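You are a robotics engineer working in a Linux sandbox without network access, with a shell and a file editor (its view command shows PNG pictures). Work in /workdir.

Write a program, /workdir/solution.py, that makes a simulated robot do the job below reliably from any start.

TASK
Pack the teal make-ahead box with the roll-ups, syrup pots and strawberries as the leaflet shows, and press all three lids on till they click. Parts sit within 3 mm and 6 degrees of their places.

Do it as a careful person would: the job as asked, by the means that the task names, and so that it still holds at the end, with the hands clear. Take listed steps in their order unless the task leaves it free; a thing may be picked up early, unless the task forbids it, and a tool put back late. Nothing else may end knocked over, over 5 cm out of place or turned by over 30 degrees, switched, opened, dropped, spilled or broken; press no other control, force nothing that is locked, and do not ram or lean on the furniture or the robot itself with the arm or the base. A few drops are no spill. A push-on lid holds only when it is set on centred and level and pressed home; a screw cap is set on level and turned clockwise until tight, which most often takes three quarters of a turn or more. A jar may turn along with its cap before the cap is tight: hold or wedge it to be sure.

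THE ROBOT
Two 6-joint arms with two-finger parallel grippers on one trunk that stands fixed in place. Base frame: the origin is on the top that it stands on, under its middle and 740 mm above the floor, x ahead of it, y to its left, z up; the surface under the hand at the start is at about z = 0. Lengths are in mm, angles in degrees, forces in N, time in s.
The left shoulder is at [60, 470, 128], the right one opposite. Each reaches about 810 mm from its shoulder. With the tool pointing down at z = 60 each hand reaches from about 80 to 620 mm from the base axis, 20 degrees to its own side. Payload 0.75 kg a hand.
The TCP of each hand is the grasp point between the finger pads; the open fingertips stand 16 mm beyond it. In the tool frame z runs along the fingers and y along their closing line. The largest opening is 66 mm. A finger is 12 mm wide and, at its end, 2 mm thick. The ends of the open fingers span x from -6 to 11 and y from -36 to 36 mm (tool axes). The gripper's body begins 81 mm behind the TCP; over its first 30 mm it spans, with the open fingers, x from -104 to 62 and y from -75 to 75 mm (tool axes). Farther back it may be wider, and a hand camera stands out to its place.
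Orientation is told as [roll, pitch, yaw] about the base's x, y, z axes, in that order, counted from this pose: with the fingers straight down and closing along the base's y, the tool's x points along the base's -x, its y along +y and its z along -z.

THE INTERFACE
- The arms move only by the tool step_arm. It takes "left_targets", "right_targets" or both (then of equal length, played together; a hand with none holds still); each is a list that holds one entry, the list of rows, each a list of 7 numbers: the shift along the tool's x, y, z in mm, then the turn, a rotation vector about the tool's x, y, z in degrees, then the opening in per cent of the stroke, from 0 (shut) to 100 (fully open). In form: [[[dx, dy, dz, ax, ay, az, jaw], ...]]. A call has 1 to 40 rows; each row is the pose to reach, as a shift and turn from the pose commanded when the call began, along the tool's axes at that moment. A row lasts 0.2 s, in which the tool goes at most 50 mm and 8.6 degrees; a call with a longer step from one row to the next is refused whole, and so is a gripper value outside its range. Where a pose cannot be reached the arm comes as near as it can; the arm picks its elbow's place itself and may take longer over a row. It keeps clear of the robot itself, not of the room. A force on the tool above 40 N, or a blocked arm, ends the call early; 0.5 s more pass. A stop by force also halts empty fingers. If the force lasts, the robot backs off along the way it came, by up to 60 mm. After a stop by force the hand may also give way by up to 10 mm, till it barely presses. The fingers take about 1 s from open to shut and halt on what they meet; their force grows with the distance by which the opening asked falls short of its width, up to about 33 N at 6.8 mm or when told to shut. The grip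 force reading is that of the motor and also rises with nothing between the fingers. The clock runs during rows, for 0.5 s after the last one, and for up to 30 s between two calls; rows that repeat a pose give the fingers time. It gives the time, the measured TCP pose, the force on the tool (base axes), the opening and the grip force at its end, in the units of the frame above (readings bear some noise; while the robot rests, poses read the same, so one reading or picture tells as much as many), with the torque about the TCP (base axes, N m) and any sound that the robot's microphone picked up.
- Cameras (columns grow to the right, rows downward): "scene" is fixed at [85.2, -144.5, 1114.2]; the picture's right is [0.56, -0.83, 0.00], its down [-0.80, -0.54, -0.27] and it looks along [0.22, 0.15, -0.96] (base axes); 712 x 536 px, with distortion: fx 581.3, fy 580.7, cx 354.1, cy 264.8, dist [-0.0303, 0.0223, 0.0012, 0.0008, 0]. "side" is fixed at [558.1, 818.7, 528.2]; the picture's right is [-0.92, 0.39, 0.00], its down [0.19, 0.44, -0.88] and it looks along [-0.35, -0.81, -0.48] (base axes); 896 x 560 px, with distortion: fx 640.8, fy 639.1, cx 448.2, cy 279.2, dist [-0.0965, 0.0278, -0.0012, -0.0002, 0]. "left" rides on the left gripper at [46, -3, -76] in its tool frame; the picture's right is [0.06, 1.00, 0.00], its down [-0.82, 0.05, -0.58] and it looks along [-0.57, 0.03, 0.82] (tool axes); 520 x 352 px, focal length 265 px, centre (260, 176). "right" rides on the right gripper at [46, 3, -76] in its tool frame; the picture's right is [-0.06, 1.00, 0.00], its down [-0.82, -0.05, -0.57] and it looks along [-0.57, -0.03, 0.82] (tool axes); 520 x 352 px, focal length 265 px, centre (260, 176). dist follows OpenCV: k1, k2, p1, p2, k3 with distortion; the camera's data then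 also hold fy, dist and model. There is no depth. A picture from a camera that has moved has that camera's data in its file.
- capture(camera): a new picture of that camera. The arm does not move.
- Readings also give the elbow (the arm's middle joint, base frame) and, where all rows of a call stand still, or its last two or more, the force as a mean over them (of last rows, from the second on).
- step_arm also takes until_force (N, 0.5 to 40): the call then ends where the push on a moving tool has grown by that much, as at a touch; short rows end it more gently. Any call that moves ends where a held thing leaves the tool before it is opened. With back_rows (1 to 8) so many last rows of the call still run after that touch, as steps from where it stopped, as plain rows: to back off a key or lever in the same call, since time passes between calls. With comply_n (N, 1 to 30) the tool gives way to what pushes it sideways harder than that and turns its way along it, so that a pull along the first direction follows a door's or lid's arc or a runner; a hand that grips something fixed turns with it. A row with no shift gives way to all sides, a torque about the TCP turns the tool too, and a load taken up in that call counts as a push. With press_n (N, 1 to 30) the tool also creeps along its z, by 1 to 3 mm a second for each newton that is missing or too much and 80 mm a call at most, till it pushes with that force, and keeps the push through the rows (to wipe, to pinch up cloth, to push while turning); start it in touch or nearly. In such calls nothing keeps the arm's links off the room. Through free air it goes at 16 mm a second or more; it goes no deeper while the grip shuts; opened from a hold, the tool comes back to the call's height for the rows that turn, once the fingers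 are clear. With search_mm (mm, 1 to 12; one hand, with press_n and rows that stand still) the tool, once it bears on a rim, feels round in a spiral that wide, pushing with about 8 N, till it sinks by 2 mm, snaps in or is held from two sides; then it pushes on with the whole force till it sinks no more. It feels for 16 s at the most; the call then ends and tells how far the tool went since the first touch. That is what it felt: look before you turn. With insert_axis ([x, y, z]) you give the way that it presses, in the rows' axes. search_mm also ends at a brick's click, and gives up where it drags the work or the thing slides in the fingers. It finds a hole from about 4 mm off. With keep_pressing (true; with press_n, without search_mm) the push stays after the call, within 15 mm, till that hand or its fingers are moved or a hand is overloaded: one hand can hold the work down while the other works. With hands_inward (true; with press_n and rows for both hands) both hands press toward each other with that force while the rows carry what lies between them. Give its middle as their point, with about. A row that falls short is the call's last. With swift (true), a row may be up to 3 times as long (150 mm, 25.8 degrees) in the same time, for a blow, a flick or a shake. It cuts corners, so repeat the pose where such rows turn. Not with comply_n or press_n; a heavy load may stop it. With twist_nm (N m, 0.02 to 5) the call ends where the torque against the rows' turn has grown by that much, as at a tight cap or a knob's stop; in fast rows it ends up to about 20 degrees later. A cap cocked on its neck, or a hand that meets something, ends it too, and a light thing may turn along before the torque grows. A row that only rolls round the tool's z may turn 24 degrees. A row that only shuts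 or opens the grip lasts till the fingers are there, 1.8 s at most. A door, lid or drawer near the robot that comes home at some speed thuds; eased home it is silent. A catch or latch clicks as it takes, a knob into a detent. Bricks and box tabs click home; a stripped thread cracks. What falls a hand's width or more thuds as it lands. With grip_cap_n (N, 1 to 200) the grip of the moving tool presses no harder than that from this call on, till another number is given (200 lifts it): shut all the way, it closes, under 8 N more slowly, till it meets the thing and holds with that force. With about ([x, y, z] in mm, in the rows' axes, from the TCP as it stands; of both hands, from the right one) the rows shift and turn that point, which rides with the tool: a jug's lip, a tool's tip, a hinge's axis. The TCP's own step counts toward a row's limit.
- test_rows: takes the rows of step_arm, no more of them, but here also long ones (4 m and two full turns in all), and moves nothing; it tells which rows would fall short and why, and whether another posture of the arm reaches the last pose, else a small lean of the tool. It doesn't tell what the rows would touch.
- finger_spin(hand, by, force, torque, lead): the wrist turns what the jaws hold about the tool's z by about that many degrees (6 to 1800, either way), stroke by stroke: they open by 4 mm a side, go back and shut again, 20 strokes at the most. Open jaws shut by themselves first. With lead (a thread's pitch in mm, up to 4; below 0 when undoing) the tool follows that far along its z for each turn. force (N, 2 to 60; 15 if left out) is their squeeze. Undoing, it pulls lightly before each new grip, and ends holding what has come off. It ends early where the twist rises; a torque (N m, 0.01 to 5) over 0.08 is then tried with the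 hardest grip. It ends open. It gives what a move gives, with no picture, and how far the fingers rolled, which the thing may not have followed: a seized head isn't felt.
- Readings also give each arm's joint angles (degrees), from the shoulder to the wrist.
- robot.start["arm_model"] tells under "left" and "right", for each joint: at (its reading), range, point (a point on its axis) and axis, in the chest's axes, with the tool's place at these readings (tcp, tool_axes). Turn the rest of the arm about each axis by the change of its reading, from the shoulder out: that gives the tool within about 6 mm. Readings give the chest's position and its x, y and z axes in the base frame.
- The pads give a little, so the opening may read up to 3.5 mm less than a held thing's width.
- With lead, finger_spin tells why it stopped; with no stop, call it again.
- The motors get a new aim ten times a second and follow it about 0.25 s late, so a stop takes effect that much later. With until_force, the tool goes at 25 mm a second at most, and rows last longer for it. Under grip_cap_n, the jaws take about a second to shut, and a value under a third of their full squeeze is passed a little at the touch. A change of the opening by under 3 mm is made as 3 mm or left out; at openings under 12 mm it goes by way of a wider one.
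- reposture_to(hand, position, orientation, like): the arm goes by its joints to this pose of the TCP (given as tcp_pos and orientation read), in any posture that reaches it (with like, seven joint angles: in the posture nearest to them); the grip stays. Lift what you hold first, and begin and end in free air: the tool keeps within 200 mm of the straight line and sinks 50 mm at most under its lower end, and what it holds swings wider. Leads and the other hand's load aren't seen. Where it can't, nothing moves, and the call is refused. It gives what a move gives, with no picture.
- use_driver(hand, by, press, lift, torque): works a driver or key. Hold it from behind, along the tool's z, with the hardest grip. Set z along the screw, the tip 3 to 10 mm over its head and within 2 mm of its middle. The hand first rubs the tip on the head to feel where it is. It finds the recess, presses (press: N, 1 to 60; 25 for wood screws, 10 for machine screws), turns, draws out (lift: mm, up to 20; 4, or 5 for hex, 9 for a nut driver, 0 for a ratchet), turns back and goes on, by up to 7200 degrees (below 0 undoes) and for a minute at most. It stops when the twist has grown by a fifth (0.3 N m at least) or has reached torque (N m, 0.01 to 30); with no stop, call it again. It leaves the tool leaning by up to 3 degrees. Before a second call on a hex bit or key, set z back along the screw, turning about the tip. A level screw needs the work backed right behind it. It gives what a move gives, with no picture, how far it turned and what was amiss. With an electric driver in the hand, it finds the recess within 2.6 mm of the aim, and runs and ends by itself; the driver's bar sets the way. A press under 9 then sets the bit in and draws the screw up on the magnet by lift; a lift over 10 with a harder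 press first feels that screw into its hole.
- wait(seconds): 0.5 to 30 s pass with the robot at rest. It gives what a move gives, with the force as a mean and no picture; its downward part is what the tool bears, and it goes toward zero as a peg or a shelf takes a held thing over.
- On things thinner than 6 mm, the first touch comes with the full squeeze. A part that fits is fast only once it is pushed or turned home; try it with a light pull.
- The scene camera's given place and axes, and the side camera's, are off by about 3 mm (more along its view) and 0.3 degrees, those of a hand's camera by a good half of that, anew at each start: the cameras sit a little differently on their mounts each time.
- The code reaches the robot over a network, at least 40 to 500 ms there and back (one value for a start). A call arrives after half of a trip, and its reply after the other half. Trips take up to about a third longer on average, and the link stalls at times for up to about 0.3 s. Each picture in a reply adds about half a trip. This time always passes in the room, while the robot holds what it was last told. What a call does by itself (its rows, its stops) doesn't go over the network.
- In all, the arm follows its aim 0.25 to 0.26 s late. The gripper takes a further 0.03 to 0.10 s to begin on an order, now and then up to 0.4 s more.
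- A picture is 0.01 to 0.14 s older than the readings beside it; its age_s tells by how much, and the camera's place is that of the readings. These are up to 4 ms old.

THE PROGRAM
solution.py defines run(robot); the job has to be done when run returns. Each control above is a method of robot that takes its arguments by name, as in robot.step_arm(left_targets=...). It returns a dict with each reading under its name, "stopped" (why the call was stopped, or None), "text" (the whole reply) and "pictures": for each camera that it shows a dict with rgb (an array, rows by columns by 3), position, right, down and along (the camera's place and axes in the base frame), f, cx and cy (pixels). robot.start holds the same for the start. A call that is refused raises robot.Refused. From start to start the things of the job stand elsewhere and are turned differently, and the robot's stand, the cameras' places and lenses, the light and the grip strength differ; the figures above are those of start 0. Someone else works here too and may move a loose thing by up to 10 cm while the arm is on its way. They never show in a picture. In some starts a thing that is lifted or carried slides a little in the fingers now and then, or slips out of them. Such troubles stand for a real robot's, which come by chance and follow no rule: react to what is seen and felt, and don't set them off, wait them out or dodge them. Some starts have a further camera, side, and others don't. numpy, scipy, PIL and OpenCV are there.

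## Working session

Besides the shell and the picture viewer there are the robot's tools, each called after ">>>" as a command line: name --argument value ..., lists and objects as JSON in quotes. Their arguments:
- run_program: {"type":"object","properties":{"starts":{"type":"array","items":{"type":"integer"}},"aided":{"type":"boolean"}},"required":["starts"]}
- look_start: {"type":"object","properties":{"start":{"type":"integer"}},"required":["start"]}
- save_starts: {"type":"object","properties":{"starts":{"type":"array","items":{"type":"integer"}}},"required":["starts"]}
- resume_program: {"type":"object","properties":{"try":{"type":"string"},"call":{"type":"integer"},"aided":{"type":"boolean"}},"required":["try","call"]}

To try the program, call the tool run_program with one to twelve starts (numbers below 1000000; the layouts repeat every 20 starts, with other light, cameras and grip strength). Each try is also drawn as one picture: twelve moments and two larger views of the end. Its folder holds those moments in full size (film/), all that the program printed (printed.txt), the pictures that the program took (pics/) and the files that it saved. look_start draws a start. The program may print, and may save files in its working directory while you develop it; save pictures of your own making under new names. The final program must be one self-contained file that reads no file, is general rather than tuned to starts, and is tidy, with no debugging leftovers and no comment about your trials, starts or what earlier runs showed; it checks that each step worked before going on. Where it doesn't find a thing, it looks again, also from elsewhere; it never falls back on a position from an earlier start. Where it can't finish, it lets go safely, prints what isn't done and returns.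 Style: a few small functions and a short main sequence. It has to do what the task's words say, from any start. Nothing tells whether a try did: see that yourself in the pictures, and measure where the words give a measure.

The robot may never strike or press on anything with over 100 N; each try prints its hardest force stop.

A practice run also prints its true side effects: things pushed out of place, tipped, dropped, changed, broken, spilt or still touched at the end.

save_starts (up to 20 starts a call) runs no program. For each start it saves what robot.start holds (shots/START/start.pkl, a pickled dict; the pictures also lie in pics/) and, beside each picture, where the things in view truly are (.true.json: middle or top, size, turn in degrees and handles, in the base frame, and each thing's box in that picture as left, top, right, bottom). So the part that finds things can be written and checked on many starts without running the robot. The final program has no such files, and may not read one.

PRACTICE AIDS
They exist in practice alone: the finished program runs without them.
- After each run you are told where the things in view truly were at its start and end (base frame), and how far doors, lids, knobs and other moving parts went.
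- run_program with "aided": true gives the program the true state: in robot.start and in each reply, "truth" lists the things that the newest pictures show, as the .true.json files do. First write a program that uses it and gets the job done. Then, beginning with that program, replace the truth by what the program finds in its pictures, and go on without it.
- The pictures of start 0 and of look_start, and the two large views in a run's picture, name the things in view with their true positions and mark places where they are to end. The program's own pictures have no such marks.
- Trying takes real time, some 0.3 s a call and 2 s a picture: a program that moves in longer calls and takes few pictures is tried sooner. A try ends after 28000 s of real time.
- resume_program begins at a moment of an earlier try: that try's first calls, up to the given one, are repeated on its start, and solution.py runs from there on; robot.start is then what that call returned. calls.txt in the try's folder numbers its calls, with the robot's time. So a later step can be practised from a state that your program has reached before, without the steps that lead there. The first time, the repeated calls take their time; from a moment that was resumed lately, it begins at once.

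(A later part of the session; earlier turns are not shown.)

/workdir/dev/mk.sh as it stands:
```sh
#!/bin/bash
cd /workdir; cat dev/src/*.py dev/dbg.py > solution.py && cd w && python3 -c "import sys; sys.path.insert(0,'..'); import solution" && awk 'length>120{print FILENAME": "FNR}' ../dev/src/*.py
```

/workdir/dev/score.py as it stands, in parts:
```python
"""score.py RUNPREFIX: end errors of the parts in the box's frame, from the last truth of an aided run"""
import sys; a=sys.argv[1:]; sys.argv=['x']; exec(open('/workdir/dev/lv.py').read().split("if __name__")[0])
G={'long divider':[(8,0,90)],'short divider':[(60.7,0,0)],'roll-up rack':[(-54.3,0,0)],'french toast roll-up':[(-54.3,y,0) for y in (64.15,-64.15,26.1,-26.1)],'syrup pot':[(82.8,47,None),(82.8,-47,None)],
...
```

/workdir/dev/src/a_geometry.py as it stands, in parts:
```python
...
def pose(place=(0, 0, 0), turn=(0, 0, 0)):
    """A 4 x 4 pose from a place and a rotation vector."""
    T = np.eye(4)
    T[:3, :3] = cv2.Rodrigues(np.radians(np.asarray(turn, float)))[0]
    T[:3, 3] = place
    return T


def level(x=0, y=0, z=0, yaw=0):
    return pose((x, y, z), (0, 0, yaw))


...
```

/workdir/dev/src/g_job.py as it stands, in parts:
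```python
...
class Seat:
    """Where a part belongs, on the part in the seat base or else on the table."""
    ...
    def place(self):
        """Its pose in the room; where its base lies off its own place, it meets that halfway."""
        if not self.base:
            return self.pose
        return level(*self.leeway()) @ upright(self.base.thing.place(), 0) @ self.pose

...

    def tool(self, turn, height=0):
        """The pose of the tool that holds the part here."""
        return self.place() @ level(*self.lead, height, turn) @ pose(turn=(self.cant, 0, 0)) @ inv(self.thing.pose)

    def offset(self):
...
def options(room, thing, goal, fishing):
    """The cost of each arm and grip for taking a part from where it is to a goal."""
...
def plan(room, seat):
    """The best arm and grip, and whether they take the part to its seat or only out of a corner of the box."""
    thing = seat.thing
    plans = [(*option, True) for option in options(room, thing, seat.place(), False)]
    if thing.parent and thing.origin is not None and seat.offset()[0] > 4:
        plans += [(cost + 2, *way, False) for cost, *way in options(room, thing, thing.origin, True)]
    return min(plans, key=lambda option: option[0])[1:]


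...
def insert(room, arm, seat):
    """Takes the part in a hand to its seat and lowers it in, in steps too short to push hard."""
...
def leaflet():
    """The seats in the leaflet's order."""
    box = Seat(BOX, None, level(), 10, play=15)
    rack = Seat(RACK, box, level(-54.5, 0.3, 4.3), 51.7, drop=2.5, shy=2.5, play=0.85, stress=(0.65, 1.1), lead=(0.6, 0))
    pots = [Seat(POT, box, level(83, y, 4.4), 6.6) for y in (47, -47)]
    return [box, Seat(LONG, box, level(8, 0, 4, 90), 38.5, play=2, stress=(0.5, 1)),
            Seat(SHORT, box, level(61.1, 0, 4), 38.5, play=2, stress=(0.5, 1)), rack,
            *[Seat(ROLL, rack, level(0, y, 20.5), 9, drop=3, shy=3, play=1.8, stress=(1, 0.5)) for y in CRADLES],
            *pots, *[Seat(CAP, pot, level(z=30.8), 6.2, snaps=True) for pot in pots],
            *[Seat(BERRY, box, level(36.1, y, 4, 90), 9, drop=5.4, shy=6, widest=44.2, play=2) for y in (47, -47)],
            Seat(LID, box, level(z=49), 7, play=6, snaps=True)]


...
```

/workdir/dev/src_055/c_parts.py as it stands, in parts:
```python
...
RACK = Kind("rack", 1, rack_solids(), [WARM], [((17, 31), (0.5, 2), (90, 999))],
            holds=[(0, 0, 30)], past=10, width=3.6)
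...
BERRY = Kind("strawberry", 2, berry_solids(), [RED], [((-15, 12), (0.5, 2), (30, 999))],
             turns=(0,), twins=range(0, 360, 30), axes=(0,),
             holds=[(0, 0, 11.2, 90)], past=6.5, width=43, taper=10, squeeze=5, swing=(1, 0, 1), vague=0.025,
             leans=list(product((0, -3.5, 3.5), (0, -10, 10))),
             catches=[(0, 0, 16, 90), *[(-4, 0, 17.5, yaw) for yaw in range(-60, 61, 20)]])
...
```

```bash
cd /workdir && cat dev/src/a_geometry.py dev/src/c_parts.py dev/src/d_belief.py
```

```text
"""Packs the make-ahead box as its leaflet shows and presses the three lids on.

The scene camera finds the things; the hand cameras measure them by matching
outlines of known shapes. The same pictures calibrate the arms, whose motor
readings are some degrees off. Lengths are in mm, angles in degrees.
"""
from collections import namedtuple
from contextlib import suppress
from dataclasses import dataclass
from functools import cached_property, lru_cache
from itertools import chain, islice, product

import cv2
import numpy as np
from numpy.linalg import inv, norm
from scipy import ndimage
from scipy.linalg import block_diag
from scipy.signal import fftconvolve
from scipy.spatial import ConvexHull
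from scipy.spatial.transform import Rotation


# ---------------------------------------------------------------- geometry

def pose(place=(0, 0, 0), turn=(0, 0, 0)):
    """A 4 x 4 pose from a place and a rotation vector."""
    T = np.eye(4)
    T[:3, :3] = cv2.Rodrigues(np.radians(np.asarray(turn, float)))[0]
    T[:3, 3] = place
    return T


def level(x=0, y=0, z=0, yaw=0):
    return pose((x, y, z), (0, 0, yaw))


def twist(T):
    """The place and the rotation vector of a pose, as six numbers."""
    return np.r_[T[:3, 3], Rotation.from_matrix(T[:3, :3]).as_rotvec(degrees=True)]


def nudged(T, step):
    return T @ pose(step[:3], step[3:])


DOWN = pose(turn=(0, 180, 0))


def raised(T, height):
    return level(z=height) @ T


def adjoint(T):
    """Turns small steps of the frame T into steps of the frame that T is told in."""
    R = T[:3, :3]
    return np.block([[R, np.radians(np.cross(T[:3, 3], R, axisb=0, axisc=0))], [0 * R, R]])


def heading(T):
    return np.degrees(np.arctan2(T[1, 0], T[0, 0]))


def upright(T, z=None):
    """The level pose with the same place and heading, or else at this height."""
    return level(T[0, 3], T[1, 3], T[2, 3] if z is None else z, heading(T))


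def apart(A, B):
    """The distance between two poses, seen from above."""
    return norm(A[:2, 3] - B[:2, 3])


def wrap(angle, period=360):
    return (angle + period / 2) % period - period / 2


def carried(T, points):
    return np.asarray(points, float) @ T[:3, :3].T + T[:3, 3]


def variances(*spreads):
    return np.diag(np.square(np.array(spreads, float)))


def block(xs, ys, zs):
    return np.array([(x, y, z) for x in xs for y in ys for z in zs], float)


def lathe(profile, sides=32):
    """The corners of a round solid from its (radius, height) profile."""
    a = np.arange(sides) * 2 * np.pi / sides
    return np.vstack([np.c_[r * np.cos(a), r * np.sin(a), np.full(sides, z)] for r, z in profile])


def rounded(x, y, radius, profile, steps=3):
    """Copies of an (outset, height) profile round a rectangle with round corners."""
    out, z = np.array(profile, float).T
    loop = []
    for k, (sx, sy) in enumerate([(1, 1), (-1, 1), (-1, -1), (1, -1)]):
        for a in (k + np.linspace(0, 1, steps + 1)) * np.pi / 2:
            loop.append(np.c_[sx * (x - radius) + (radius + out) * np.cos(a),
                              sy * (y - radius) + (radius + out) * np.sin(a), z])
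    return loop


def wall(loop):
    """The convex pieces between neighbouring profiles of a closed loop."""
    return [np.r_[a, b] for a, b in zip(loop, loop[1:] + loop[:1]) if norm(a - b) > 1e-6]


class Shape:
    """A union of convex solids, with sample points along its edges."""

    def __init__(self, solids, spacing=3.0):
        hulls = [ConvexHull(points) for points in solids]
        self.corners = [h.points[h.vertices] for h in hulls]
        self.planes = [np.unique(h.equations.round(5), axis=0) for h in hulls]
        every = np.vstack(self.corners)
        self.bounds = block(*zip(every.min(0), every.max(0)))
        samples = []
        for k, hull in enumerate(hulls):
            rows = self._edge_samples(hull, spacing)
            for planes in self.planes[:k] + self.planes[k + 1:]:
                rows = rows[(rows[:, :3] @ planes[:, :3].T + planes[:, 3]).max(1) > 0.02]
            samples.append(rows)
        samples = np.vstack(samples)
        self.points, self.along, self.face_a, self.face_b = np.split(samples[:, :12], 4, axis=1)
        self.length, self.broad_a, self.broad_b = samples[:, 12], samples[:, 13] > 20, samples[:, 14] > 20
        self.sharp = (self.face_a * self.face_b).sum(1) < 0.6

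    @staticmethod
    def _edge_samples(hull, spacing):
        rows, normals = [], hull.equations[:, :3]
        for i, triangle in enumerate(hull.simplices):
            for corner, j in enumerate(hull.neighbors[i]):
                if j > i and normals[i] @ normals[j] < 0.9999:
                    a, b = hull.points[np.delete(triangle, corner)]
                    size = norm(b - a)
                    n = max(1, round(size / spacing))
                    breadths = norm(np.cross(hull.points[hull.simplices[[i, j]]] - a, b - a), axis=2).max(1) / size
                    rows += [[*(a + (b - a) * (m + 0.5) / n), *(b - a) / size,
                              *normals[i], *normals[j], size / n, *breadths] for m in range(n)]
        return np.array(rows)

    @staticmethod
    def _near(seen, rays, grow):
        """Which rays pass through the rectangle round these points of a camera's frame."""
        if seen[:, 2].min() < 5:
            return np.full(len(rays), seen[:, 2].max() > 5)
        flat, margin = seen[:, :2] / seen[:, 2:], (2 * abs(grow) + 0.1) / seen[:, 2].min()
        return ((rays[:, :2] > flat.min(0) - margin) & (rays[:, :2] < flat.max(0) + margin)).all(1)

    def depth(self, T, rays, grow=0.0):
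        """How deep the rays (x, y, 1) of a camera go before they meet the shape at T."""
        depth, back = np.full(len(rays), np.inf), inv(T)
        if not self._near(carried(T, self.bounds), rays, grow).any():
            return depth
        origin, ways = back[:3, 3], rays @ back[:3, :3].T
        for corners, planes in zip(self.corners, self.planes):
            near = self._near(carried(T, corners), rays, grow)
            if near.any():
                slope = ways[near] @ planes[:, :3].T + 1e-12
                t = -(planes[:, :3] @ origin + planes[:, 3] - grow) / slope
                enter, leave = np.where(slope < 0, t, 0).max(1), np.where(slope > 0, t, np.inf).min(1)
                depth[near] = np.minimum(depth[near], np.where(enter < leave, enter, np.inf))
        return depth

    def gap(self, points):
        """About how far the nearest of these points is from the shape, up to 15; negative inside."""
        low, high = self.bounds[0] - 15, self.bounds[-1] + 15
        points = points[((points > low) & (points < high)).all(1)]
        return min((points @ planes[:, :3].T + planes[:, 3]).max(1).min(initial=15) for planes in self.planes)


# ---------------------------------------------------------------- the parts
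# A part's origin is the middle of its underside, a roll-up's is on its axis.
# The box's x points to its pot end.

SIGNS = (-1, 1)
TRAY_FLOOR = 4.3
CRADLES = (64.15, -64.15, 26.1, -26.1)    # where the roll-ups lie across the rack


def box_solids():
    solids = wall(rounded(114.8, 93, 6.8, [(-3.2, 0), (0, 3.2), (0, 55.2), (-0.8, 56), (-2.2, 56),
                                           (-3, 55.2), (-3, 0.5)]))
    ring = wall(rounded(21.65, 21.65, 21.65, [(0, 1), (0, 10.9), (-2.15, 10.9), (-2.15, 1)], 4))
    for s in SIGNS:
        solids += [block((17, 58), (s * y - 1.43, s * y + 1.43), (1, 13)) for y in (20.55, 73.55)]
        solids += [block((56.6, 59.4), (s * 19.4, s * 74.7), (1, 13.01))]
        solids += [block((8.1 + k * 2.6, 8.1 + k * 5.45), (s * 83.3, s * 91), (1, 42.5)) for k in SIGNS]
        solids += [block((106, 113), (s * 2.6, s * 5.45), (1, 42.5))]
        solids += [piece + (83.2, s * 47, 0) for piece in ring]
    return solids + [block((-112.3, 112.3), (-90.5, 90.5), (0.6, 3))]


def divider_solids(half, ribs):
    plate = np.r_[block((4.7 - half, half - 4.7), (-2, 2), [0]), block((-half, half), (-2, 2), (4.7, 46))]
    return [plate] + [block((s * 2.6, s * 5.5), (-6, 6), (0.2, 38.5)) for s in SIGNS if ribs]


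def rack_solids():
    solids = [block((-54, 54), (-86, 86), (0, 3)), block((-29.8, 29.8), (-1.8, 1.8), (1, 40))]
    for s in SIGNS:
        for k in SIGNS:
            solids += [block((s * 50.9, s * 53.9), (k * 12, k * 79), (1, 12))]
            solids += [block((s * 31.2, s * 36.9), (k * y - 1.85, k * y + 1.85), (1, 15))
                       for y in (10.5, 41.65, 48.6, 79.7)]
    return solids


def roll_solids():
    profile = [(10.7, -47.6), (12.8, -44.8), (12.8, 44.8), (10.7, 47.6)]
    return [lathe(profile)[:, [2, 0, 1]]]


def pot_solids():
    collar = rounded(21.4, 21.4, 21.4, [(0, 26.5), (0, 33), (-1.9, 33), (-1.9, 26.5)], 6)
    return [lathe([(18.3, 0), (19.4, 26.6)])] + wall(collar)


def berry_solids():
    profile = [(7.4, -18.5), (11.1, -17.5), (15.1, -12), (16.6, -5), (15.4, 2), (13.2, 9), (9.7, 16),
               (5.6, 22), (1.5, 23.6)]
    lying = level(-0.95, -0.3, 14.2, -9.3) @ pose(turn=(0, 24.2, 0))
    return [carried(lying, lathe(profile, 24)[:, [2, 0, 1]])]


def handle_solids():
    return [np.vstack(rounded(34.8, 7.8, 2, [(0, 12), (0, 25.3), (-1.7, 27)], 2))]


def tray_solids():
    rim = [(-1, 0), (0, 3), (0, 9.5), (-1, 10.5), (-2.5, 10.5), (-3.5, 9.5), (-4, 0.2)]
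    return wall(rounded(160, 155, 14, rim)) + [np.vstack(rounded(158, 153, 12, [(0, 0.1), (0, TRAY_FLOOR)]))]


def both_fingers(finger, opening):
    return [(np.array(finger) + (0, opening / 2, 0)) * (1, s, 1) for s in SIGNS]


PAD = (3, 0, 16)          # the middle of the fingertips, in the tool's frame
FINGER_OUTLINE = [(8.75, 0, 16), (-1.5, 0, 16), (23.2, 36.7, -60), (-29.85, 7.9, -62)]
FINGER = np.r_[block((-1.5, 8.75), (0, 1.5), [16]), block((-18, 18), (1, 18.5), [-24]),
               block((-28, 29), (2.5, 26), [-48]), block((-22, 22), (3, 26), [-78])]
HAND = [block((-22, 22), (-75, 75), (-105, -78.5)), block((-35, 25), (-30, 30), (-240, -100)),
        block((-104, -30), (-32, 32), (-150, -101))]
CAMERA = block((30, 70), (-24, 24), (-100, -62))
HAND_SKIN = Shape(HAND + [CAMERA], 25).points


@lru_cache
def hand_shape(opening):
    """The hand with the space between its fingers, in which nothing else may stand."""
    fingers = both_fingers(FINGER, opening)
    between = np.minimum(0.98 * np.vstack(fingers), (np.inf, np.inf, 8))
    return Shape([*fingers, between, *HAND, CAMERA], 5)


def contrast(more, less, gain):
    """A tint that tells how much the colour channels 'more' outweigh the channels 'less'."""
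    def tint(colours):
        a, b = colours[..., more].mean(-1), colours[..., less].mean(-1)
        return gain * (a - b) / (a + b + 20)
    return tint


def teal(colours):
    return np.clip(contrast([1, 2], [0], 5)(colours), -0.1, 1)


def white(colours):
    return np.log(colours.min(-1) + 20)


def bright(colours):
    return 2 * white(colours)


def golden(colours):
    red, green, blue = np.moveaxis(colours, -1, 0)
    hue = (green - blue) / (abs(red - blue) + 3) + 0.3 * blue / (red + 5)
    return np.clip(np.minimum(WARM(colours), 7.5 * (hue - 0.45)), -0.3, 2)


def yellow(colours):
    red, green, blue = np.moveaxis(colours, -1, 0)
    return np.clip(4 * np.minimum(2 * green - red - blue, red - blue) / latitude(green - 20), -0.1, 2.5)


def black(colours):
    return np.clip((110 - colours.max(-1)) / 50, 0, 1)


WARM, COOL, RED = contrast([0], [2], 2.5), contrast([2], [0], 4), contrast([0], [1], 2.5)
TEAL_RANGE = ((160, 200), (0.36, 2), (20, 999))
WHITE_RANGE = ((-99, 999), (-1, 0.36), (105, 999))
ROUND, HALVES = range(0, 360, 15), (0, 180)
SLANTS = list(product((0, -12, 12, -24, 24), (0, -12, 12)))


@dataclass(eq=False)
class Kind:
    """A kind of thing: how it looks, and how it is held."""

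    name: str
    count: int
    solids: list
    tints: list               # functions of colour, one of which falls across its silhouette
    colours: list             # bounds of hue, saturation and value
    coloured: int = 1         # so many of the first solids show those colours
    rim: float = 0            # the radius of a round rim by which it is told sooner than by colour
    clear: tuple = ()         # further solids, which are milky and show no sure outline
    turns: tuple = HALVES     # the turns about z that leave it the same
    twins: tuple = (0,)       # the turns at which it looks much alike
    plate: bool = False       # it is a thin white plate, which any long bright edge resembles
    holds: tuple = ()         # x, y, z where the fingers may close on it, and the yaw of their closing line from y
    past: float = 0           # how far the fingertips go past that point
    peek: float = 0           # how far back the open hand has to stay for its camera to see the near end
    width: float = 0          # between the fingers
    taper: float = 0          # how much narrower it is where they close across its x
    squeeze: float = 200      # N
    leans: tuple = ((0, 0),)  # how the tool may lean sideways and backward
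    catches: tuple = ()       # further holds, good only for fishing it out of a corner
    soft: bool = False        # it flattens in the grip
    vague: float = 0          # the share by which its size may seem to differ
    swing: tuple = (0.3, 2.5, 0.3)  # how far it is apt to turn between the fingers, in the tool's axes
    axes: tuple = (0, 2)      # those of its axes whose direction can be seen

    def __post_init__(self):
        self.shape = Shape(self.solids)
        self.body = Shape([*self.solids, *self.clear]) if self.clear else self.shape
        self.bottom, self.top = self.body.bounds[[0, -1], 2]

    def doubt(self, shift, rise, tilt):
        """A covariance of its pose, with a yaw that moves its ends about as far as the shift."""
        yaw = 0 if self.turns is ROUND else np.degrees(0.8 * shift / abs(self.shape.bounds[:, :2]).max())
        return variances(shift, shift, rise, tilt, tilt, yaw + 0.1)

    def grips(self, fishing):
        """The poses in which the tool can hold it, apart from those that its symmetry gives."""
        holds, leans = (self.catches, SLANTS) if fishing else (self.holds, self.leans)
        spins, tips = HALVES if len(self.turns) == 1 else [0], pose((-PAD[0], 0, self.past - PAD[2]))
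        return [level(*hold) @ level(yaw=spin) @ pose(turn=(*lean, 0)) @ DOWN @ tips
                for hold, spin, lean in product(holds, spins, leans)]

    def girth(self, grip):
        """Its width between the fingers in this grip."""
        return self.width - self.taper * (1 - grip[0, 1] ** 2)

    def encloses(self, other, T):
        """Whether the middle of another kind of thing at T lies within its bounds."""
        middle, bounds = carried(T, other.shape.bounds.mean(0)), self.body.bounds
        return (abs(middle - bounds.mean(0)) < np.ptp(bounds, axis=0) / 2 + 2).all()

    def fills(self, opening):
        """Whether fingers that have shut to this opening hold it."""
        return max(1.5, self.width - self.taper - 10.5) < opening < self.width + 3


TRAY = Kind("tray", 2, tray_solids(), [COOL], [((-99, 999), (-1, 0.35), (35, 999))], coloured=16, twins=(0, 90))
BOX = Kind("box", 1, box_solids(), [teal], [TEAL_RANGE], coloured=16, turns=(0,), twins=HALVES, vague=0.006,
           holds=[(-113.3, 0, 42, 90), (-14, 91.5, 42), (-14, -91.5, 42)], past=12, width=3, swing=(3, 3, 1))
LID = Kind("box lid", 1, handle_solids(), [teal], [TEAL_RANGE],
           clear=[block((-118.5, 118.5), (-96.5, 96.5), (0, 12))],
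           holds=[(0, 0, 21)], past=4, width=15.6, leans=[(0, 0), (0, -14), (0, 14)])
RACK = Kind("rack", 1, rack_solids(), [WARM], [((17, 31), (0.5, 2), (90, 999))],
            holds=[(0, 0, 30)], past=10, width=3.6)
LONG = Kind("long divider", 1, divider_solids(88.5, True), [white], [WHITE_RANGE], plate=True,
            holds=[(0, 0, 32)], past=6, width=12, leans=[(0, 0), (0, -20), (0, 20)])
SHORT = Kind("short divider", 1, divider_solids(50, False), [white], [WHITE_RANGE], plate=True,
             holds=[(0, 0, 37)], past=10, width=4, leans=[(0, 0), (0, -20), (0, 20)])
ROLL = Kind("roll-up", 4, roll_solids(), [golden], [((27, 40), (0.56, 2), (40, 999))], axes=(0,),
            holds=[(0, 0, 0), (-9, 0, 1.5), (9, 0, 1.5)], past=5, peek=13, width=25.6, squeeze=1.5, soft=True,
            vague=0.015, leans=[(lean, 0) for lean in (0, -11, 11, -17, 17)])
CAP = Kind("pot lid", 2, [lathe([(24.1, 0), (24.1, 10.5)])], [yellow], [((39, 62), (0.52, 2), (60, 999))],
           turns=ROUND, axes=(2,), holds=[(0, 0, 6)], past=3.5, width=48, squeeze=8,
           leans=[(0, 0), (0, 12), (0, 24)])
BERRY = Kind("strawberry", 2, berry_solids(), [RED], [((-15, 12), (0.5, 2), (30, 999))],
             turns=(0,), twins=range(0, 360, 30), axes=(0,),
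             holds=[(0, 0, 11.2, 90)], past=6.5, width=43, taper=10, squeeze=5, swing=(1, 0, 1), vague=0.025,
             leans=list(product((0, -3.5, 3.5), (0, -10, 10))),
             catches=[(0, 0, 16, 90), *[(-4, 0, 17.5, yaw) for yaw in range(-60, 61, 20)]])
POT = Kind("syrup pot", 2, pot_solids(), [contrast([0], [1], 5), bright],
           [((8, 29), (0.25, 2), (40, 999)), WHITE_RANGE],     # glare may turn the syrup white
           rim=20, turns=ROUND, axes=(2,), holds=[(0, 0, 29.5)], past=7, width=42, squeeze=8,
           leans=[(0, 0), (0, -12)])
KINDS = [TRAY, BOX, LID, RACK, ROLL, CAP, BERRY, LONG, SHORT, POT]


# ---------------------------------------------------------------- what is where

class Belief:
    """A Kalman filter over the poses of cameras and things and the errors of the arms."""

    def __init__(self):
        self.links, self.doubt = [], np.zeros((0, 0))

    def add(self, link, doubt):
        self.links.append(link)
        self.doubt = block_diag(self.doubt, doubt)
        return slice(len(self.doubt) - len(doubt), len(self.doubt))

    def between(self, camera, thing):
        """The thing's pose in the camera, its slopes in the filter's state, and its covariance."""
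        place = thing.place()
        J = thing.slopes(place) - camera.slopes(place)
        T = inv(camera.place()) @ place
        shake = adjoint(inv(T)) @ variances(0.2, 0.2, 0.3, 0.05, 0.05, 0.05) @ adjoint(inv(T)).T
        misfit = variances(*[norm(T[:3, 3]) / 1200] * 3, 0.1, 0.1, 0.1)
        misfit[:3, :3] += np.outer(inv(T)[:3, 3], inv(T)[:3, 3]) * thing.vague ** 2
        return T, J, J @ self.doubt @ J.T + shake + misfit

    def update(self, camera, thing, fit):
        so_far = np.zeros(len(self.doubt))
        for _ in range(3):
            T, J, spread = self.between(camera, thing)
            gain = self.doubt @ J.T @ inv(np.eye(6) + fit.information @ spread)
            total = gain @ (fit.information @ (twist(inv(T) @ fit.pose) + J @ so_far) + fit.pull)
            for link in self.links:
                link.correct((total - so_far)[link.span])
            so_far = total
        self.doubt -= gain @ fit.information @ J @ self.doubt
        self.doubt = (self.doubt + self.doubt.T) / 2


class Link:
    """A frame with an uncertain pose, fixed in the room or riding on a parent link."""

    def __init__(self, belief, T, doubt, parent=None, vague=0):
        self.belief, self.pose, self.parent, self.vague = belief, T, parent, vague
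        self.span = belief.add(self, doubt)

    def place(self):
        return self.parent.place() @ self.pose if self.parent else self.pose

    def ancestors(self):
        return [self.parent, *self.parent.ancestors()] if self.parent else []

    def own_slopes(self):
        return np.eye(6)

    def slopes(self, frame):
        """How a frame that rides on this link moves with the filter's state."""
        J = self.parent.slopes(frame) if self.parent else np.zeros((6, len(self.belief.doubt)))
        J[:, self.span] = adjoint(inv(frame) @ self.place()) @ self.own_slopes()
        return J

    def correct(self, step):
        self.pose = nudged(self.pose, step)

    def loosen(self, doubt):
        self.belief.doubt[self.span, self.span] += doubt

    def restart(self, T, doubt, parent=None):
        self.pose, self.parent = T, parent
        self.belief.doubt[self.span] = self.belief.doubt[:, self.span] = 0
        self.loosen(doubt)
```

```bash
cd /workdir && cat dev/src/e_arm.py dev/src/f_room.py
```

```text
# ---------------------------------------------------------------- the arms

SHOULDERS = {"left": (60, 470, 128), "right": (60, -470, 128)}
JOINTS = [((0, 0, 0), 2), ((0, 0, 0), 1), ((59.55, 0, 300), 1),
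          ((0, 0, 200), 2), ((0, 0, 100), 1), ((0, 0, 104.8), 2)]
MASSES = [(0.8, (0, 0, 0)), (0.8, (20, 0, 210)), (0.32, (0, 0, 105)),
          (0.41, (0, 0, 50)), (0.12, (0, 0, 45)), (0.8, (10, 0, 0))]
SAG = np.array([0, 0.14, 0.13, 0.4, 0.4, 0])    # degrees for each N m
WRIST = 199.8             # from the wrist's middle to the TCP
REACH = 604               # from the shoulder to the wrist's middle
ELBOW = 33                # how far the elbow may swing out beyond the shoulder, where a wall may stand
STROKE = 66
ARM_DOUBT = variances(1.5, 1.5, 1.5, 3, 2, 2.5, 0.05, 0.08, 0.2, 2, 1.5, 1.8)


class Setback(Exception):
    """A step went wrong and may be tried again."""


class Stuck(Exception):
    """The job cannot go on."""


def joint_frames(side, angles):
    """The frames of the six joints, and last that of the tool."""
    frames = [pose(SHOULDERS[side])]
    for angle, (offset, axis) in zip(angles, JOINTS):
        frames.append(frames[-1] @ pose(offset, np.eye(3)[axis] * angle))
    return frames[1:] + [frames[-1] @ pose((0, 0, 95))]


def wrist_of(side, tool):
    return tool[:3, 3] - WRIST * tool[:3, 2] - SHOULDERS[side]


def elbow_swing(wrist):
    """About how far the elbow swings outward when the wrist is at x + iy from the shoulder."""
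    return (300 - abs(wrist)) * abs(wrist.imag) / abs(wrist)


def joint_angles(side, tool):
    wrist = wrist_of(side, tool)
    upper, fore, crank = np.hypot(59.55, 300), 300, np.arctan2(59.55, 300)
    bend = np.arccos(np.clip((wrist @ wrist - upper ** 2 - fore ** 2) / (2 * upper * fore), -1, 1))
    waist = np.arctan2(wrist[1], wrist[0])
    shoulder = (np.arctan2(norm(wrist[:2]), wrist[2]) - crank
                - np.arctan2(fore * np.sin(bend), upper + fore * np.cos(bend)))
    forearm = Rotation.from_euler("ZY", [waist, shoulder + bend + crank]).as_matrix()
    hand = Rotation.from_matrix(forearm.T @ tool[:3, :3]).as_euler("ZYZ")
    return np.degrees([waist, shoulder, bend + crank, *hand])


def gravity_torques(frames):
    centres = np.array([carried(frame, centre) for frame, (_, centre) in zip(frames, MASSES)])
    weights = np.outer([mass for mass, _ in MASSES], (0, 0, -9.81e-3))
    return np.array([frames[j][:3, axis] @ np.cross(centres[j:] - frames[j][:3, 3], weights[j:]).sum(0)
                     for j, (_, axis) in enumerate(JOINTS)])


class Arm(Link):
    """An arm whose link is its tool's true pose.

    Its errors are six joint offsets, three joints' sag under gravity and its base's shift.
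    It commands each joint ahead of its goal by what friction will hold back.
    """

    def __init__(self, robot, side, belief):
        self.robot, self.side = robot, side
        self.errors = np.r_[np.zeros(6), -0.06, -0.08, -0.2, np.zeros(3)]
        super().__init__(belief, None, ARM_DOUBT)
        self.read(robot.start)
        self.mount = inv(self.read_pose) @ View(robot.start["pictures"][side]).told_pose
        self.aim, self.jaw, self.clicked = self.read_pose, STROKE, False
        self.way = np.zeros(6)                      # how each joint turned last, from -1 to 1
        self.friction = np.array([0.1, 0.25, 0.42, 0.16, 0.22, 0.18])
        self.lag_doubt = np.array([variances(1, s) for s in (0.04, 0.25, 0.15, 0.05, 0.06, 0.05)])

    def read(self, reply):
        turn = Rotation.from_euler("xyz", reply[self.side + "_orientation"], degrees=True)
        self.opening = reply[self.side + "_opening"]
        self.take_reading(pose(reply[self.side + "_tcp_pos"], turn.as_rotvec(degrees=True)) @ DOWN)

    def take_reading(self, tool):
        self.read_pose, self.angles = tool, joint_angles(self.side, tool)
        self.torques = gravity_torques(joint_frames(self.side, self.angles))
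        self.correct(0)

    def bias(self, torques):
        return self.errors[:6] + np.r_[0, self.errors[6:9], 0, 0] * torques

    def correct(self, step):
        self.errors = self.errors + step
        self.frames = joint_frames(self.side, self.angles + self.bias(self.torques))
        self.pose = pose(self.errors[9:]) @ self.frames[-1]

    def own_slopes(self):
        back = inv(self.frames[-1])
        turns = np.array([adjoint(back @ frame)[:, 3 + axis]
                          for frame, (_, axis) in zip(self.frames, JOINTS)]).T
        return np.c_[turns, (turns * self.torques)[:, 1:4], adjoint(back)[:, :3]]

    def readings_for(self, tool):
        """The joint readings at which the tool truly has this pose, and the torques there."""
        angles = joint_angles(self.side, pose(-self.errors[9:]) @ tool)
        torques = gravity_torques(joint_frames(self.side, angles))
        return angles - self.bias(torques), torques

    def strain(self, tool):
        """Grows as a pose comes nearer to the arm's limits, the trunk or a side wall; 1 is too near."""
        angles = self.readings_for(tool)[0]
        frames, shoulder = joint_frames(self.side, angles), SHOULDERS[self.side]
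        knuckles = carried(frames[-1], block((-28, 28), (-58, 58), [-50]))
        limits = [(norm(wrist_of(self.side, tool)) - 400) / 200,
                  (170 - norm((knuckles - shoulder)[:, :2], axis=1).min()) / 66,
                  (105 - norm(carried(tool, HAND_SKIN)[:, :2], axis=1).min()) / 50,
                  (abs(frames[2][1, 3]) - abs(shoulder[1])) / ELBOW,
                  (abs(angles[0]) - 60) / 60, (angles[4] - 60) / 62, abs(angles[3]) / 150, abs(angles[5]) / 168]
        return norm(np.maximum(limits, 0), 12)

    def within_reach(self, tool):
        wrist = wrist_of(self.side, tool)
        return pose(wrist * min(0, REACH / norm(wrist) - 1)) @ tool

    def lead(self, torques):
        return self.way * (self.friction + [0, 0.07 * abs(torques[1]), 0, 0, 0, 0]) - SAG * torques

    def learn_lag(self, travel):
        """After a free move: corrects the friction and what the robot is taken to aim at."""
        aimed = joint_angles(self.side, self.aim)
        for j, miss in enumerate(aimed - self.angles - self.lead(self.torques)):
            doubt, slopes = self.lag_doubt[j], np.array([1, self.way[j]])
            doubt[0, 0] += 0.12 ** 2 + (0.12 * min(travel / 200, 1)) ** 2 + 25 * (abs(miss) > 1.2)
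            gain = doubt @ slopes / (slopes @ doubt @ slopes + 0.2 ** 2)
            doubt -= np.outer(gain, slopes @ doubt)
            aimed[j] -= gain[0] * miss
            self.friction[j] += gain[1] * miss
        self.aim = joint_frames(self.side, aimed)[-1]

    def route(self, goals, pace):
        """Tool poses through the goals, with the wrist swinging round the shoulder and rolling the way it can."""
        here, poses = self.pose, []
        for goal in goals:
            spin = wrap(heading(goal) - heading(here))
            a, b = joint_angles(self.side, here), joint_angles(self.side, goal)
            spin += 360 * np.round(((b[0] - b[5]) - (a[0] - a[5]) - spin) / 360)
            lean = twist(inv(level(yaw=spin) @ here) @ goal)[3:]
            shift = goal[:3, 3] - here[:3, 3]
            first, last = (complex(*wrist_of(self.side, T)[:2]) for T in (here, goal))
            n = int(max(norm(shift) / pace, (abs(spin) + norm(lean)) / 6)) + 1
            for part in np.arange(1, n + 1) / n:
                between = level(yaw=spin * part) @ here @ pose(turn=lean * part)
                between[2, 3] = here[2, 3] + shift[2] * part
                wrist = first ** (1 - part) * last ** part
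                while elbow_swing(wrist) > max(ELBOW, elbow_swing(first), elbow_swing(last)) + 1:
                    wrist *= 1.01
                between[:2, 3] += (wrist.real, wrist.imag) - wrist_of(self.side, between)[:2]
                poses.append(between)
            here = goal
        return poses

    def send(self, aims, **options):
        """Commands these poses one after the other, in as many calls as it takes."""
        steps, aims = [], [self.within_reach(aim) for aim in aims]
        for last, aim in zip([self.aim] + aims, aims):
            step = twist(inv(last) @ aim)
            n = int(max(norm(step[:3]) / 48, norm(step[3:]) / 8.3)) + 1
            steps += [nudged(last, step * k / n) for k in range(1, n + 1)]
        for k in range(0, len(steps), 40):
            rows = [[*twist(inv(self.aim) @ aim).tolist(), 100 * self.jaw / STROKE] for aim in steps[k:k + 40]]
            try:
                reply = self.robot.step_arm(**{self.side + "_targets": [rows]}, **options)
            except self.robot.Refused as reason:
                raise Setback(reason) from reason
            self.read(reply)
            heard = str(reply.get("heard"))
            self.clicked = "pop" not in heard and (self.clicked or "snap" in heard or "click" in heard)
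            self.aim = self.read_pose if reply["stopped"] else steps[k:k + 40][-1]
            if reply["stopped"]:
                self.lag_doubt[:, 0, 0] += 1
                raise Setback(reply["stopped"])

    def move(self, *goals, pace=30, touch=False, **options):
        """Takes the tool through these true poses; with touch, it may be held up on the way."""
        start, last, aims = self.pose, self.angles, []
        for tool in self.route(goals, pace):
            angles, torques = self.readings_for(tool)
            self.way, last = np.clip(self.way + (angles - last) / 0.1, -1, 1), angles
            aims.append(joint_frames(self.side, angles + self.lead(torques))[-1])
        self.send(aims + aims[-1:], **options)
        travel = norm(twist(inv(start) @ self.pose) * (1, 1, 1, 2, 2, 2))
        self.loosen(variances(*[0.02] * 6, 0, 0, 0, 0.1, 0.1, 0.1) * travel / 100)
        if not touch:
            self.learn_lag(travel)

    def miss(self, goal):
        return self.pose[:3, 3] - goal[:3, 3]

    def steer(self, goal):
        """After a move in touch: makes up for a sideways miss in the moves to come."""
        self.aim = pose(0.7 * np.clip(self.miss(goal), -4, 4) * (1, 1, 0)) @ self.aim

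    def settle(self, goal):
        """Creeps through free air to within a millimetre of a pose."""
        for _ in range(3):
            if norm(self.miss(goal) * (1, 1, 0.5)) > 1:
                self.move(goal, pace=3)

    def travel(self, goal, height=100, **options):
        """Goes to a pose, crossing the table no lower than this height."""
        z = max(height, min(self.pose[2, 3], goal[2, 3]))
        self.move(*[raised(T, z - T[2, 3]) for T in (self.pose, goal) if T[2, 3] < z - 3], goal, **options)
        if norm(self.miss(goal)) > 6:
            self.move(goal, **options)
        if norm(self.miss(goal)) > 10:
            raise Setback(f"the {self.side} hand falls short")

    def draw_back(self, distance):
        """Backs out of a contact along the tool's axis, and finds out what the robot then aims at."""
        self.send([self.aim @ pose((0, 0, -distance * part / 6)) for part in (1, 2, 3, 4, 5, 6, 6)])
        self.way[1:3] = -1
        self.learn_lag(300)

    def set_jaw(self, jaw, **options):
        self.jaw = float(np.clip(jaw, 0, STROKE))
        self.send([self.aim] * 2, **options)

    def viewpoint(self, target, yaw, slant, distance):
        """The tool pose whose camera looks at a point along the heading yaw, slant off the plumb line."""
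        camera = level(*target, yaw) @ pose(turn=(0, -slant, 0)) @ pose((0, 0, distance))
        return camera @ pose(turn=(0, 23, 0)) @ DOWN @ pose(-self.mount[:3, 3])

    def overview(self, target, swerve=0, slant=30, distance=320):
        """An easy viewpoint on a point, about this far round from the line from the shoulder, and off side walls."""
        x, y, _ = np.subtract(target, SHOULDERS[self.side])
        yaws = np.degrees(np.arctan2(y, x)) + swerve + np.array([0, -30, 30, -70, 70, -110, 110, -145, 145])
        tools = [self.viewpoint(target, yaw, tilt, distance) for tilt in (slant, max(slant, 50)) for yaw in yaws]
        costs = [max(self.strain(tool), 0.8) + (abs(carried(tool, HAND_SKIN)[:, 1]).max() > 575) for tool in tools]
        return tools[np.argmin(costs + np.repeat((0, 0.25), len(yaws)))]

    def park(self):
        out = np.sign(SHOULDERS[self.side][1])
        self.travel(level(250, 490 * out, 250, -50 * out) @ DOWN)


# ---------------------------------------------------------------- looking

Shot = namedtuple("Shot", "camera view hands")
Sighting = namedtuple("Sighting", "score sure place doubt perched")


def best_of(sightings):
    return max(sightings, key=lambda sighting: sighting.score)


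class Thing(Link):
    def __init__(self, belief, kind):
        super().__init__(belief, level(300, 0, -100), np.zeros((6, 6)), vague=kind.vague)
        self.kind, self.known = kind, False
        self.slacks = []          # covariances of what may befall it unseen, the likeliest first
        self.rough = False        # only the scene camera has told its place
        self.perched = False      # it was found lying on other things, at a height that is still unsure
        self.origin = None        # where it was taken from
        self.hunches = []         # poses at which to try it when it is lost
        self.tried = []           # the tool poses in which a hand has come for it in vain

    def rest(self, place, doubt, parent=None):
        """Takes it to stand free at about this place in the room."""
        self.restart(inv(parent.place()) @ place if parent else place, doubt, parent)
        self.slacks = [self.kind.doubt(5, 0, 0)]
        if self.kind is not BOX and not parent:
            self.slacks.append(self.kind.doubt(5, 4, 5))

    def lose(self):
        self.rest(self.place(), np.zeros((6, 6)))
        self.known = False

    def span_z(self):
        """The heights of its lowest and its highest point."""
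        heights = carried(self.place(), np.vstack(self.kind.body.corners))[:, 2]
        return heights.min(), heights.max()

    def covers(self, place):
        """Whether a place lies within its bounds, seen from above."""
        return (abs((inv(self.place()) @ place)[:2, 3]) < self.kind.body.bounds[-1, :2]).all()

    def overlaps(self, place, other):
        """Whether at this place it would take up the same room as a thing that cannot bear it."""
        bearers = [TRAY] + [BOX, RACK] * (self.origin is not None) + [POT] * (self.kind is CAP)
        if self in other.ancestors() or other.kind in bearers and other.kind is not self.kind:
            return False
        T = inv(other.place()) @ place
        return other.kind.encloses(self.kind, T) or self.kind.encloses(other.kind, inv(T))

    def hold(self, arm, grip):
        """Takes it to be centred between the fingers, which have closed at about this grip."""
        kind, pinch = self.kind, adjoint(grip @ pose(PAD) @ level(z=-self.kind.past))
        off = twist(inv(arm.place()) @ self.place() @ grip) * (1, 0, 1, 0, 1, 0)
        along, up, slide = (0.3, 1.5, 0) if kind.soft else (0.7, 0.7, 4.5)
        doubt = variances(along, 0.2, up, 0.4, 1, 0.3 if kind.squeeze > 10 else 1)
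        self.restart(nudged(np.eye(4), off) @ inv(grip), pinch @ doubt @ pinch.T, arm)
        self.tried = []
        self.slacks = [pinch @ variances(slide, 0.3, 5.5, *np.multiply(kind.swing, k)) @ pinch.T for k in (1, 3)]

    def nestle(self):
        """Takes what lies on the rack to lie within its cradle, whatever its shaded side suggests."""
        miss = min(self.pose[1, 3] - np.array(CRADLES), key=abs)
        if isinstance(self.parent, Thing) and self.parent.kind is RACK and abs(miss) < 5:
            excess = miss - np.clip(miss, -0.7, 0.7)
            self.pose = level(y=-excess) @ self.pose
            self.loosen(variances(0, excess, 0, 0, 0, 0))

    def held(self):
        return isinstance(self.parent, Arm)

    def bears(self):
        return any(link.parent is self for link in self.belief.links)

    def shape(self):
        """Its shape, flattened if it is soft and between the fingers."""
        if not (self.kind.soft and self.held()):
            return self.kind.shape
        flat, turn = np.clip(self.parent.opening / self.kind.width, 0.7, 1), self.pose[:3, :3]
        return Shape([solid @ turn.T * (1, flat, flat ** -0.5) @ turn for solid in self.kind.solids])


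class Room:
    """The robot, its cameras and the things round it."""

    def __init__(self, robot):
        self.robot, self.belief = robot, Belief()
        self.arms = {side: Arm(robot, side, self.belief) for side in SHOULDERS}
        self.cameras = {side: Link(self.belief, arm.mount, variances(2, 2, 2.5, 0.25, 0.25, 0.25), arm)
                        for side, arm in self.arms.items()}
        self.cameras["scene"] = Link(self.belief, View(robot.start["pictures"]["scene"]).told_pose,
                                     variances(0, 0, 10, 0, 0, 0))
        self.things = [Thing(self.belief, kind) for kind in KINDS for _ in range(kind.count)]
        self.box = next(thing for thing in self.things if thing.kind is BOX)
        self.shots = {}           # the newest of each camera

    def other(self, arm):
        return next(other for other in self.arms.values() if other is not arm)

    def load(self, arm):
        return next((thing for thing in self.things if thing.parent is arm), None)

    def free_arms(self):
        return [arm for arm in self.arms.values() if not self.load(arm)]

    def clicked(self):
        return any(arm.clicked for arm in self.arms.values())

    def known(self, but=None):
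        return [thing for thing in self.things if thing.known and thing is not but]

    def capture(self, name):
        view = View(self.robot.capture(camera=name)["pictures"][name])
        if name in self.arms:
            self.arms[name].take_reading(view.told_pose @ inv(self.arms[name].mount))
        hands = [(arm, Shape(both_fingers(FINGER, arm.opening) + HAND, 100)) for arm in self.arms.values()]
        self.shots[name] = Shot(self.cameras[name], view, hands)
        return self.shots[name]

    def calibrate_mount(self, side):
        """The open fingers show how a hand's camera sits on its mount; two pictures blur each other's background."""
        arm = self.arms[side]
        arm.set_jaw(STROKE)
        reading, shot = arm.read_pose, self.capture(side)
        arm.mount = inv(reading) @ shot.view.told_pose
        arm.take_reading(reading)
        shot.view.image = (shot.view.image + View(self.robot.start["pictures"][side]).image) / 2
        fingers = Link(self.belief, np.eye(4), np.zeros((6, 6)), arm)
        T, _, doubt = self.belief.between(shot.camera, fingers)
        fit = match(shot.view, Shape(both_fingers(FINGER_OUTLINE, arm.opening)), [black], T, doubt)
        if fit and fit.share > 0.6:
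            self.belief.update(shot.camera, fingers, fit)

    def calibrate_arm(self, arm):
        """Measures the box with a hand's camera; tells whether that agrees with what was believed of the arm."""
        shot, doubt = self.capture(arm.side), self.belief.doubt.copy()
        narrow = self.fit(shot, self.box)
        arm.loosen(ARM_DOUBT)
        self.box.loosen(BOX.doubt(4, 0, 0))
        wide = self.fit(shot, self.box)
        agrees = not (narrow and wide) or wide.score < narrow.score + 0.13 and narrow.surprise < 20
        if agrees:
            self.belief.doubt = doubt
        seen = self.measure(shot, self.box)
        if seen is False:
            self.box.lose()
        return agrees and seen

    def fit(self, shot, thing, slack=0):
        back = inv(shot.camera.place())
        covers = [(other.kind.body, back @ other.place(), 0.7) for other in self.known(but=thing)]
        covers += [(shape, back @ arm.place(), 1.0) for arm, shape in shot.hands]
        T, _, doubt = self.belief.between(shot.camera, thing)
        return match(shot.view, thing.shape(), thing.kind.tints, T, doubt + slack, covers)

    def measure(self, shot, thing, slacks=()):
        """True if a thing is seen, False if it is plainly missing, else None.

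        It is taken to have moved within the first slack if that fits clearly better,
        and within a later one only if nothing else fits.
        """
        best, taken = self.fit(shot, thing), 0
        if best is None:
            return None
        seen = max(best.share, best.score) > 0.5 and best.surprise < 20
        for slack in slacks:
            fit = self.fit(shot, thing, slack)
            gain = fit and min(50, best.length / 3.3) * (fit.score - best.score) - (fit.surprise - best.surprise) / 2
            if fit and fit.share > 0.62 and fit.score > 0.5 and gain > 6:
                best, taken, seen = fit, slack, True
            if seen:
                break
        if not seen:
            return False if best.share < 0.35 and best.score < 0.5 else None
        thing.loosen(taken + thing.rough * thing.kind.doubt(30, 0, 0))
        thing.rough = False
        self.belief.update(shot.camera, thing, best)
        thing.nestle()
        return True

    def align(self, shot, tray):
        """Corrects the place of a tray, whose rim is too unclear to correct the camera by."""
        fit = self.fit(shot, tray)
        if fit and fit.share > 0.8 and fit.length > 300 and fit.surprise < 7:
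            tray.rest(upright(shot.camera.place() @ fit.pose, 0), TRAY.doubt(5, 0.4, 0.2))

    def look(self, name, *focus):
        """Measures what a camera sees and seeks the lost things in focus; tells what was seen."""
        shot, seen = self.capture(name), {}
        in_turn = sorted(self.known(), key=lambda t: (t is not self.box, t in focus[-1:], t not in focus))
        for thing in in_turn if name in self.arms else ():
            if thing.kind is TRAY:
                self.align(shot, thing)
            else:
                seen[thing] = self.measure(shot, thing, thing.slacks if thing in focus else ())
        for thing in focus:
            if not thing.known:
                seen[thing] = self.seek(shot, thing)
        return seen

    def clearance(self, shape, T, but):
        """How near a shape at T comes to the things in the room."""
        gaps = [15]
        for thing in self.known(but):
            body, there = thing.kind.body, inv(thing.place()) @ T
            if but not in thing.ancestors():
                gaps += [body.gap(carried(there, shape.points)), shape.gap(carried(inv(there), body.points))]
        return min(gaps)

    def standing(self, kind, x, y, yaw):
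        """The pose of a thing that stands here on the table, a tray or the box."""
        floor = TRAY_FLOOR * any(other.kind is TRAY and other.covers(level(x, y)) for other in self.known())
        if self.box.known and self.box.covers(level(x, y)):
            floor = 49 if kind is LID else 4
        return level(x, y, floor * (1.7 if kind is ROLL else 1) - kind.bottom, yaw)

    def rivals(self, thing, place):
        return [other for other in self.known() if thing.overlaps(place, other)]

    def vacant(self, thing, place, score=1):
        """Whether a thing may be here; what was taken for the short divider may prove a part of the long one."""
        return all(thing.kind is LONG and other.kind is SHORT and other.origin is None and score > 0.62
                   for other in self.rivals(thing, place))

    def guesses(self, thing, eye, place):
        """The poses, with their covariances, in which a thing would look from the point eye as it does at this place.

        What has been carried may have fallen on top of what the box holds.
        """
        kind = thing.kind
        options = [(place, kind.doubt(5, 2.5 if kind is ROLL else 0.4, 0.2))]
        taken = any(other.kind is kind and other.covers(place) for other in self.known())
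        if thing.origin is not None and self.box.known and self.box.bears() and not taken:
            ray = eye - carried(place, kind.shape.bounds.mean(0))
            heaps = [pose(ray * height / ray[2]) @ place for height in (16, 32, 48)]
            options += [(heap, kind.doubt(5, 5, 8)) for heap in heaps if self.box.covers(heap)]
        return [(guess @ level(yaw=twin), doubt) for (guess, doubt), twin in product(options, kind.twins)
                if self.vacant(thing, guess @ level(yaw=twin))]

    def sight(self, shot, thing, guess, doubt):
        """How well a lost thing fits near a guess."""
        thing.rest(guess, doubt)
        fit = self.fit(shot, thing)
        if fit is None:
            return Sighting(0, False, guess, doubt, False)
        place = shot.camera.place() @ fit.pose
        perched = doubt[3, 3] > 1
        place = place if perched else upright(place, guess[2, 3])
        flaw = thing.kind.plate and 0.25 * dullness(shot.view, thing.kind.shape, fit.pose)
        share, score = fit.share - flaw, fit.score - flaw
        vacant = self.vacant(thing, place, score)
        return Sighting(score * vacant - 0.08 * perched, vacant and max(share, score) > 0.55, place, doubt, perched)

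    def sightings(self, shot, thing):
        """The best fit of a lost thing at each hunch and at each likely place, the best of them first."""
        kind, camera, last = thing.kind, shot.camera.place(), thing.place()
        places = thing.hunches + [self.standing(kind, *place) for place in likely_places(shot.view, camera, kind)]
        groups = filter(None, (self.guesses(thing, camera[:3, 3], place) for place in places))
        found = []
        for rank, group in enumerate(islice(groups, len(thing.hunches) + max(5, 18 // len(kind.twins)))):
            if thing is self.box and thing.origin is not None:
                group = [guess for guess in group if abs(wrap(heading(guess[0]) - heading(last))) <= 90]
            best = best_of(self.sight(shot, thing, *guess) for guess in group)
            slid = [best.place @ level(x) for x in (-39, -26, -13, 13, 26, 39) if kind.plate and best.score > 0.2]
            best = best_of([best, *(self.sight(shot, thing, place, best.doubt) for place in slid)])
            found.append(best._replace(score=best.score - 0.05 * min(rank, 3)))
        thing.rest(last, np.zeros((6, 6)))
        return sorted(found, key=lambda sighting: -sighting.score)

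    def seek(self, shot, thing):
        """Takes a lost thing to be where it fits best, if it fits well enough."""
        best = next((sighting for sighting in self.sightings(shot, thing) if sighting.sure), None)
        if best is None:
            return False
        for other in self.rivals(thing, best.place):
            other.lose()
        thing.rest(best.place, best.doubt, self.box if self.box.known and self.box.covers(best.place) else None)
        thing.known, thing.rough, thing.perched, thing.hunches = True, thing is not self.box, best.perched, []
        if shot.camera.parent:
            self.measure(shot, thing)
        return True
```

```bash
cd /workdir && cp -r dev/src dev/src_057 && python3 - <<'E'
import sys; sys.path.insert(0,'/workdir/dev'); from ed import *
sub('g', '''    def tool(self, turn, height=0):
        """The pose of the tool that holds the part here."""
        return self.place() @ level(*self.lead, height, turn) @ pose(turn=(self.cant, 0, 0)) @ inv(self.thing.pose)
''', '''    def goal(self, turn=0, height=0):
        """The pose in which the part is held here; it needs more cant once it has been taken up again."""
        cant = self.cant * (1.27 if self.tries > 1 else 1)
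        return self.place() @ level(*self.lead, height, turn) @ pose(turn=(cant, 0, 0))

    def tool(self, turn, height=0):
        return self.goal(turn, height) @ inv(self.thing.pose)
''')
sub('g', "options(room, thing, seat.place(), False)]", "options(room, thing, seat.goal(), False)]")
sub('g', '''    rack = Seat(RACK, box, level(-54.5, 0.3, 4.3), 51.7, drop=2.5, shy=2.5, play=0.85, stress=(0.65, 1.1), lead=(0.6, 0))
''', '''    rack = Seat(RACK, box, level(-54.5, 0.3, 4.3), 51.7, drop=2.5, shy=2.5, play=0.85, stress=(0.65, 1.1),
                lead=(0.6, 0))
''')
sub('g', '''            *[Seat(BERRY, box, level(36.1, y, 4, 90), 9, drop=5.4, shy=6, widest=44.2, play=2) for y in (47, -47)],
''', '''            *[Seat(BERRY, box, level(36.1, y, 4, 90), 9, drop=5.4, shy=6, cant=11, widest=44.2, play=2,
                   lead=(-0.2, 0.6)) for y in (47, -47)],
''')
E
dev/mk.sh; cat dev/score.py; cat dev/bstat.py
```

```text
"""score.py RUNPREFIX: end errors of the parts in the box's frame, from the last truth of an aided run"""
import sys; a=sys.argv[1:]; sys.argv=['x']; exec(open('/workdir/dev/lv.py').read().split("if __name__")[0])
G={'long divider':[(8,0,90)],'short divider':[(60.7,0,0)],'roll-up rack':[(-54.3,0,0)],'french toast roll-up':[(-54.3,y,0) for y in (64.15,-64.15,26.1,-26.1)],'syrup pot':[(82.8,47,None),(82.8,-47,None)],
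   'syrup pot lid':[(82.8,47,None),(82.8,-47,None)],'garnish strawberry':[(36.1,47,90),(36.1,-47,90)],'make-ahead box lid':[(0,0,0)]}
for pat in a:
  for f in sorted(glob.glob(f'/workdir/runs/{pat}*/log.pkl')):
    run=f.split('/')[-2]; L=[l for l in looks(run).values() if l['truth'] and any(t['name']=='make-ahead box' for t in l['truth'])]
    if not L: continue
    l=max(L[-6:],key=lambda l:len(l['truth'])); b=[t for t in l['truth'] if t['name']=='make-ahead box'][0]; B=inv(level(*b['centre'],b['yaw'])); s=''
    for n,gs in G.items():
        s+=' '+n.split()[-1][:5]+':'
        for t in l['truth']:
            if t['name']==n:
                p=carried(B,t['centre']); g=min(gs,key=lambda g:norm(p[:2]-g[:2])); e=norm(p[:2]-g[:2]); y=0 if g[2] is None else wrap(t['yaw']-b['yaw']-g[2],180)
                s+=' %.1f'%e+('/%.0f°'%y if abs(y)>3.5 else '')+('!' if e>2.7 or abs(y)>5.5 else '')
    print(run,s)
import sys,glob,re
rows=[]
for pat in sys.argv[1:]:
  for f in sorted(glob.glob(f'/workdir/runs/{pat}*/trace.txt')):
    L=open(f).read().split('\n'); run=f.split('/')[-2]; mode=''; pend=None; prevtilt=0
    for i,l in enumerate(L):
        if l.startswith('-- fill strawberry'): prevtilt=0; n=0
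        if l.startswith('-- shift straw'): mode='shift'
        if l.startswith('-- insert straw'): mode='insert'
        if l.startswith('-- let_go strawberry box'):
            held=[x for x in L[:i] if x.startswith('  #')][-1]
            g=lambda x:re.search(r'([lr]) \(([-\d.]+) ([-\d.]+) ([-\d.]+) \|.*tilt ([\d.]+)\) o([\d.]+)',x).groups()
            a,b=g(held),g(L[i+1]); pend=(run,mode,a[0],float(a[3]),float(a[5]),float(b[5]),float(b[1])-float(a[1]),float(b[2])-float(a[2]),float(b[3])-float(a[3]))
        m=re.match(r'CHECK strawberry (\w+) offset .* tries (\d) rel \[(.*)\] TRUE in box \(([-\d.]+) ([-\d.]+) [-\d.]+ \| ([-\d.]+) .*\) ([\d.]+)',l)
        if m and pend:
            rel=[float(x) for x in m.group(3).split()]
            rows.append((*pend,m.group(1),rel[0],rel[1],rel[5],float(m.group(4)),float(m.group(5)),float(m.group(6)),prevtilt,float(m.group(7)))); prevtilt=float(m.group(7)); pend=None
for r in rows: print('%-13s %-6s %s z%.1f o%.1f>%.1f d(%.1f %.1f %.1f) %-5s rel(%.1f %.1f|%.1f) true(%.0f %.0f|%.0f) tilt %.0f>%.0f'%r)
for mode in ('insert','shift'):
    R=[r for r in rows if r[1]==mode and r[-2]<8]
    print(mode,len(R),'rolled',sum(r[-1]>8 for r in R),'ok',sum(r[9]=='True' for r in R),'unrolled but off',sum(r[9]!='True' and r[-1]<8 for r in R))
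```

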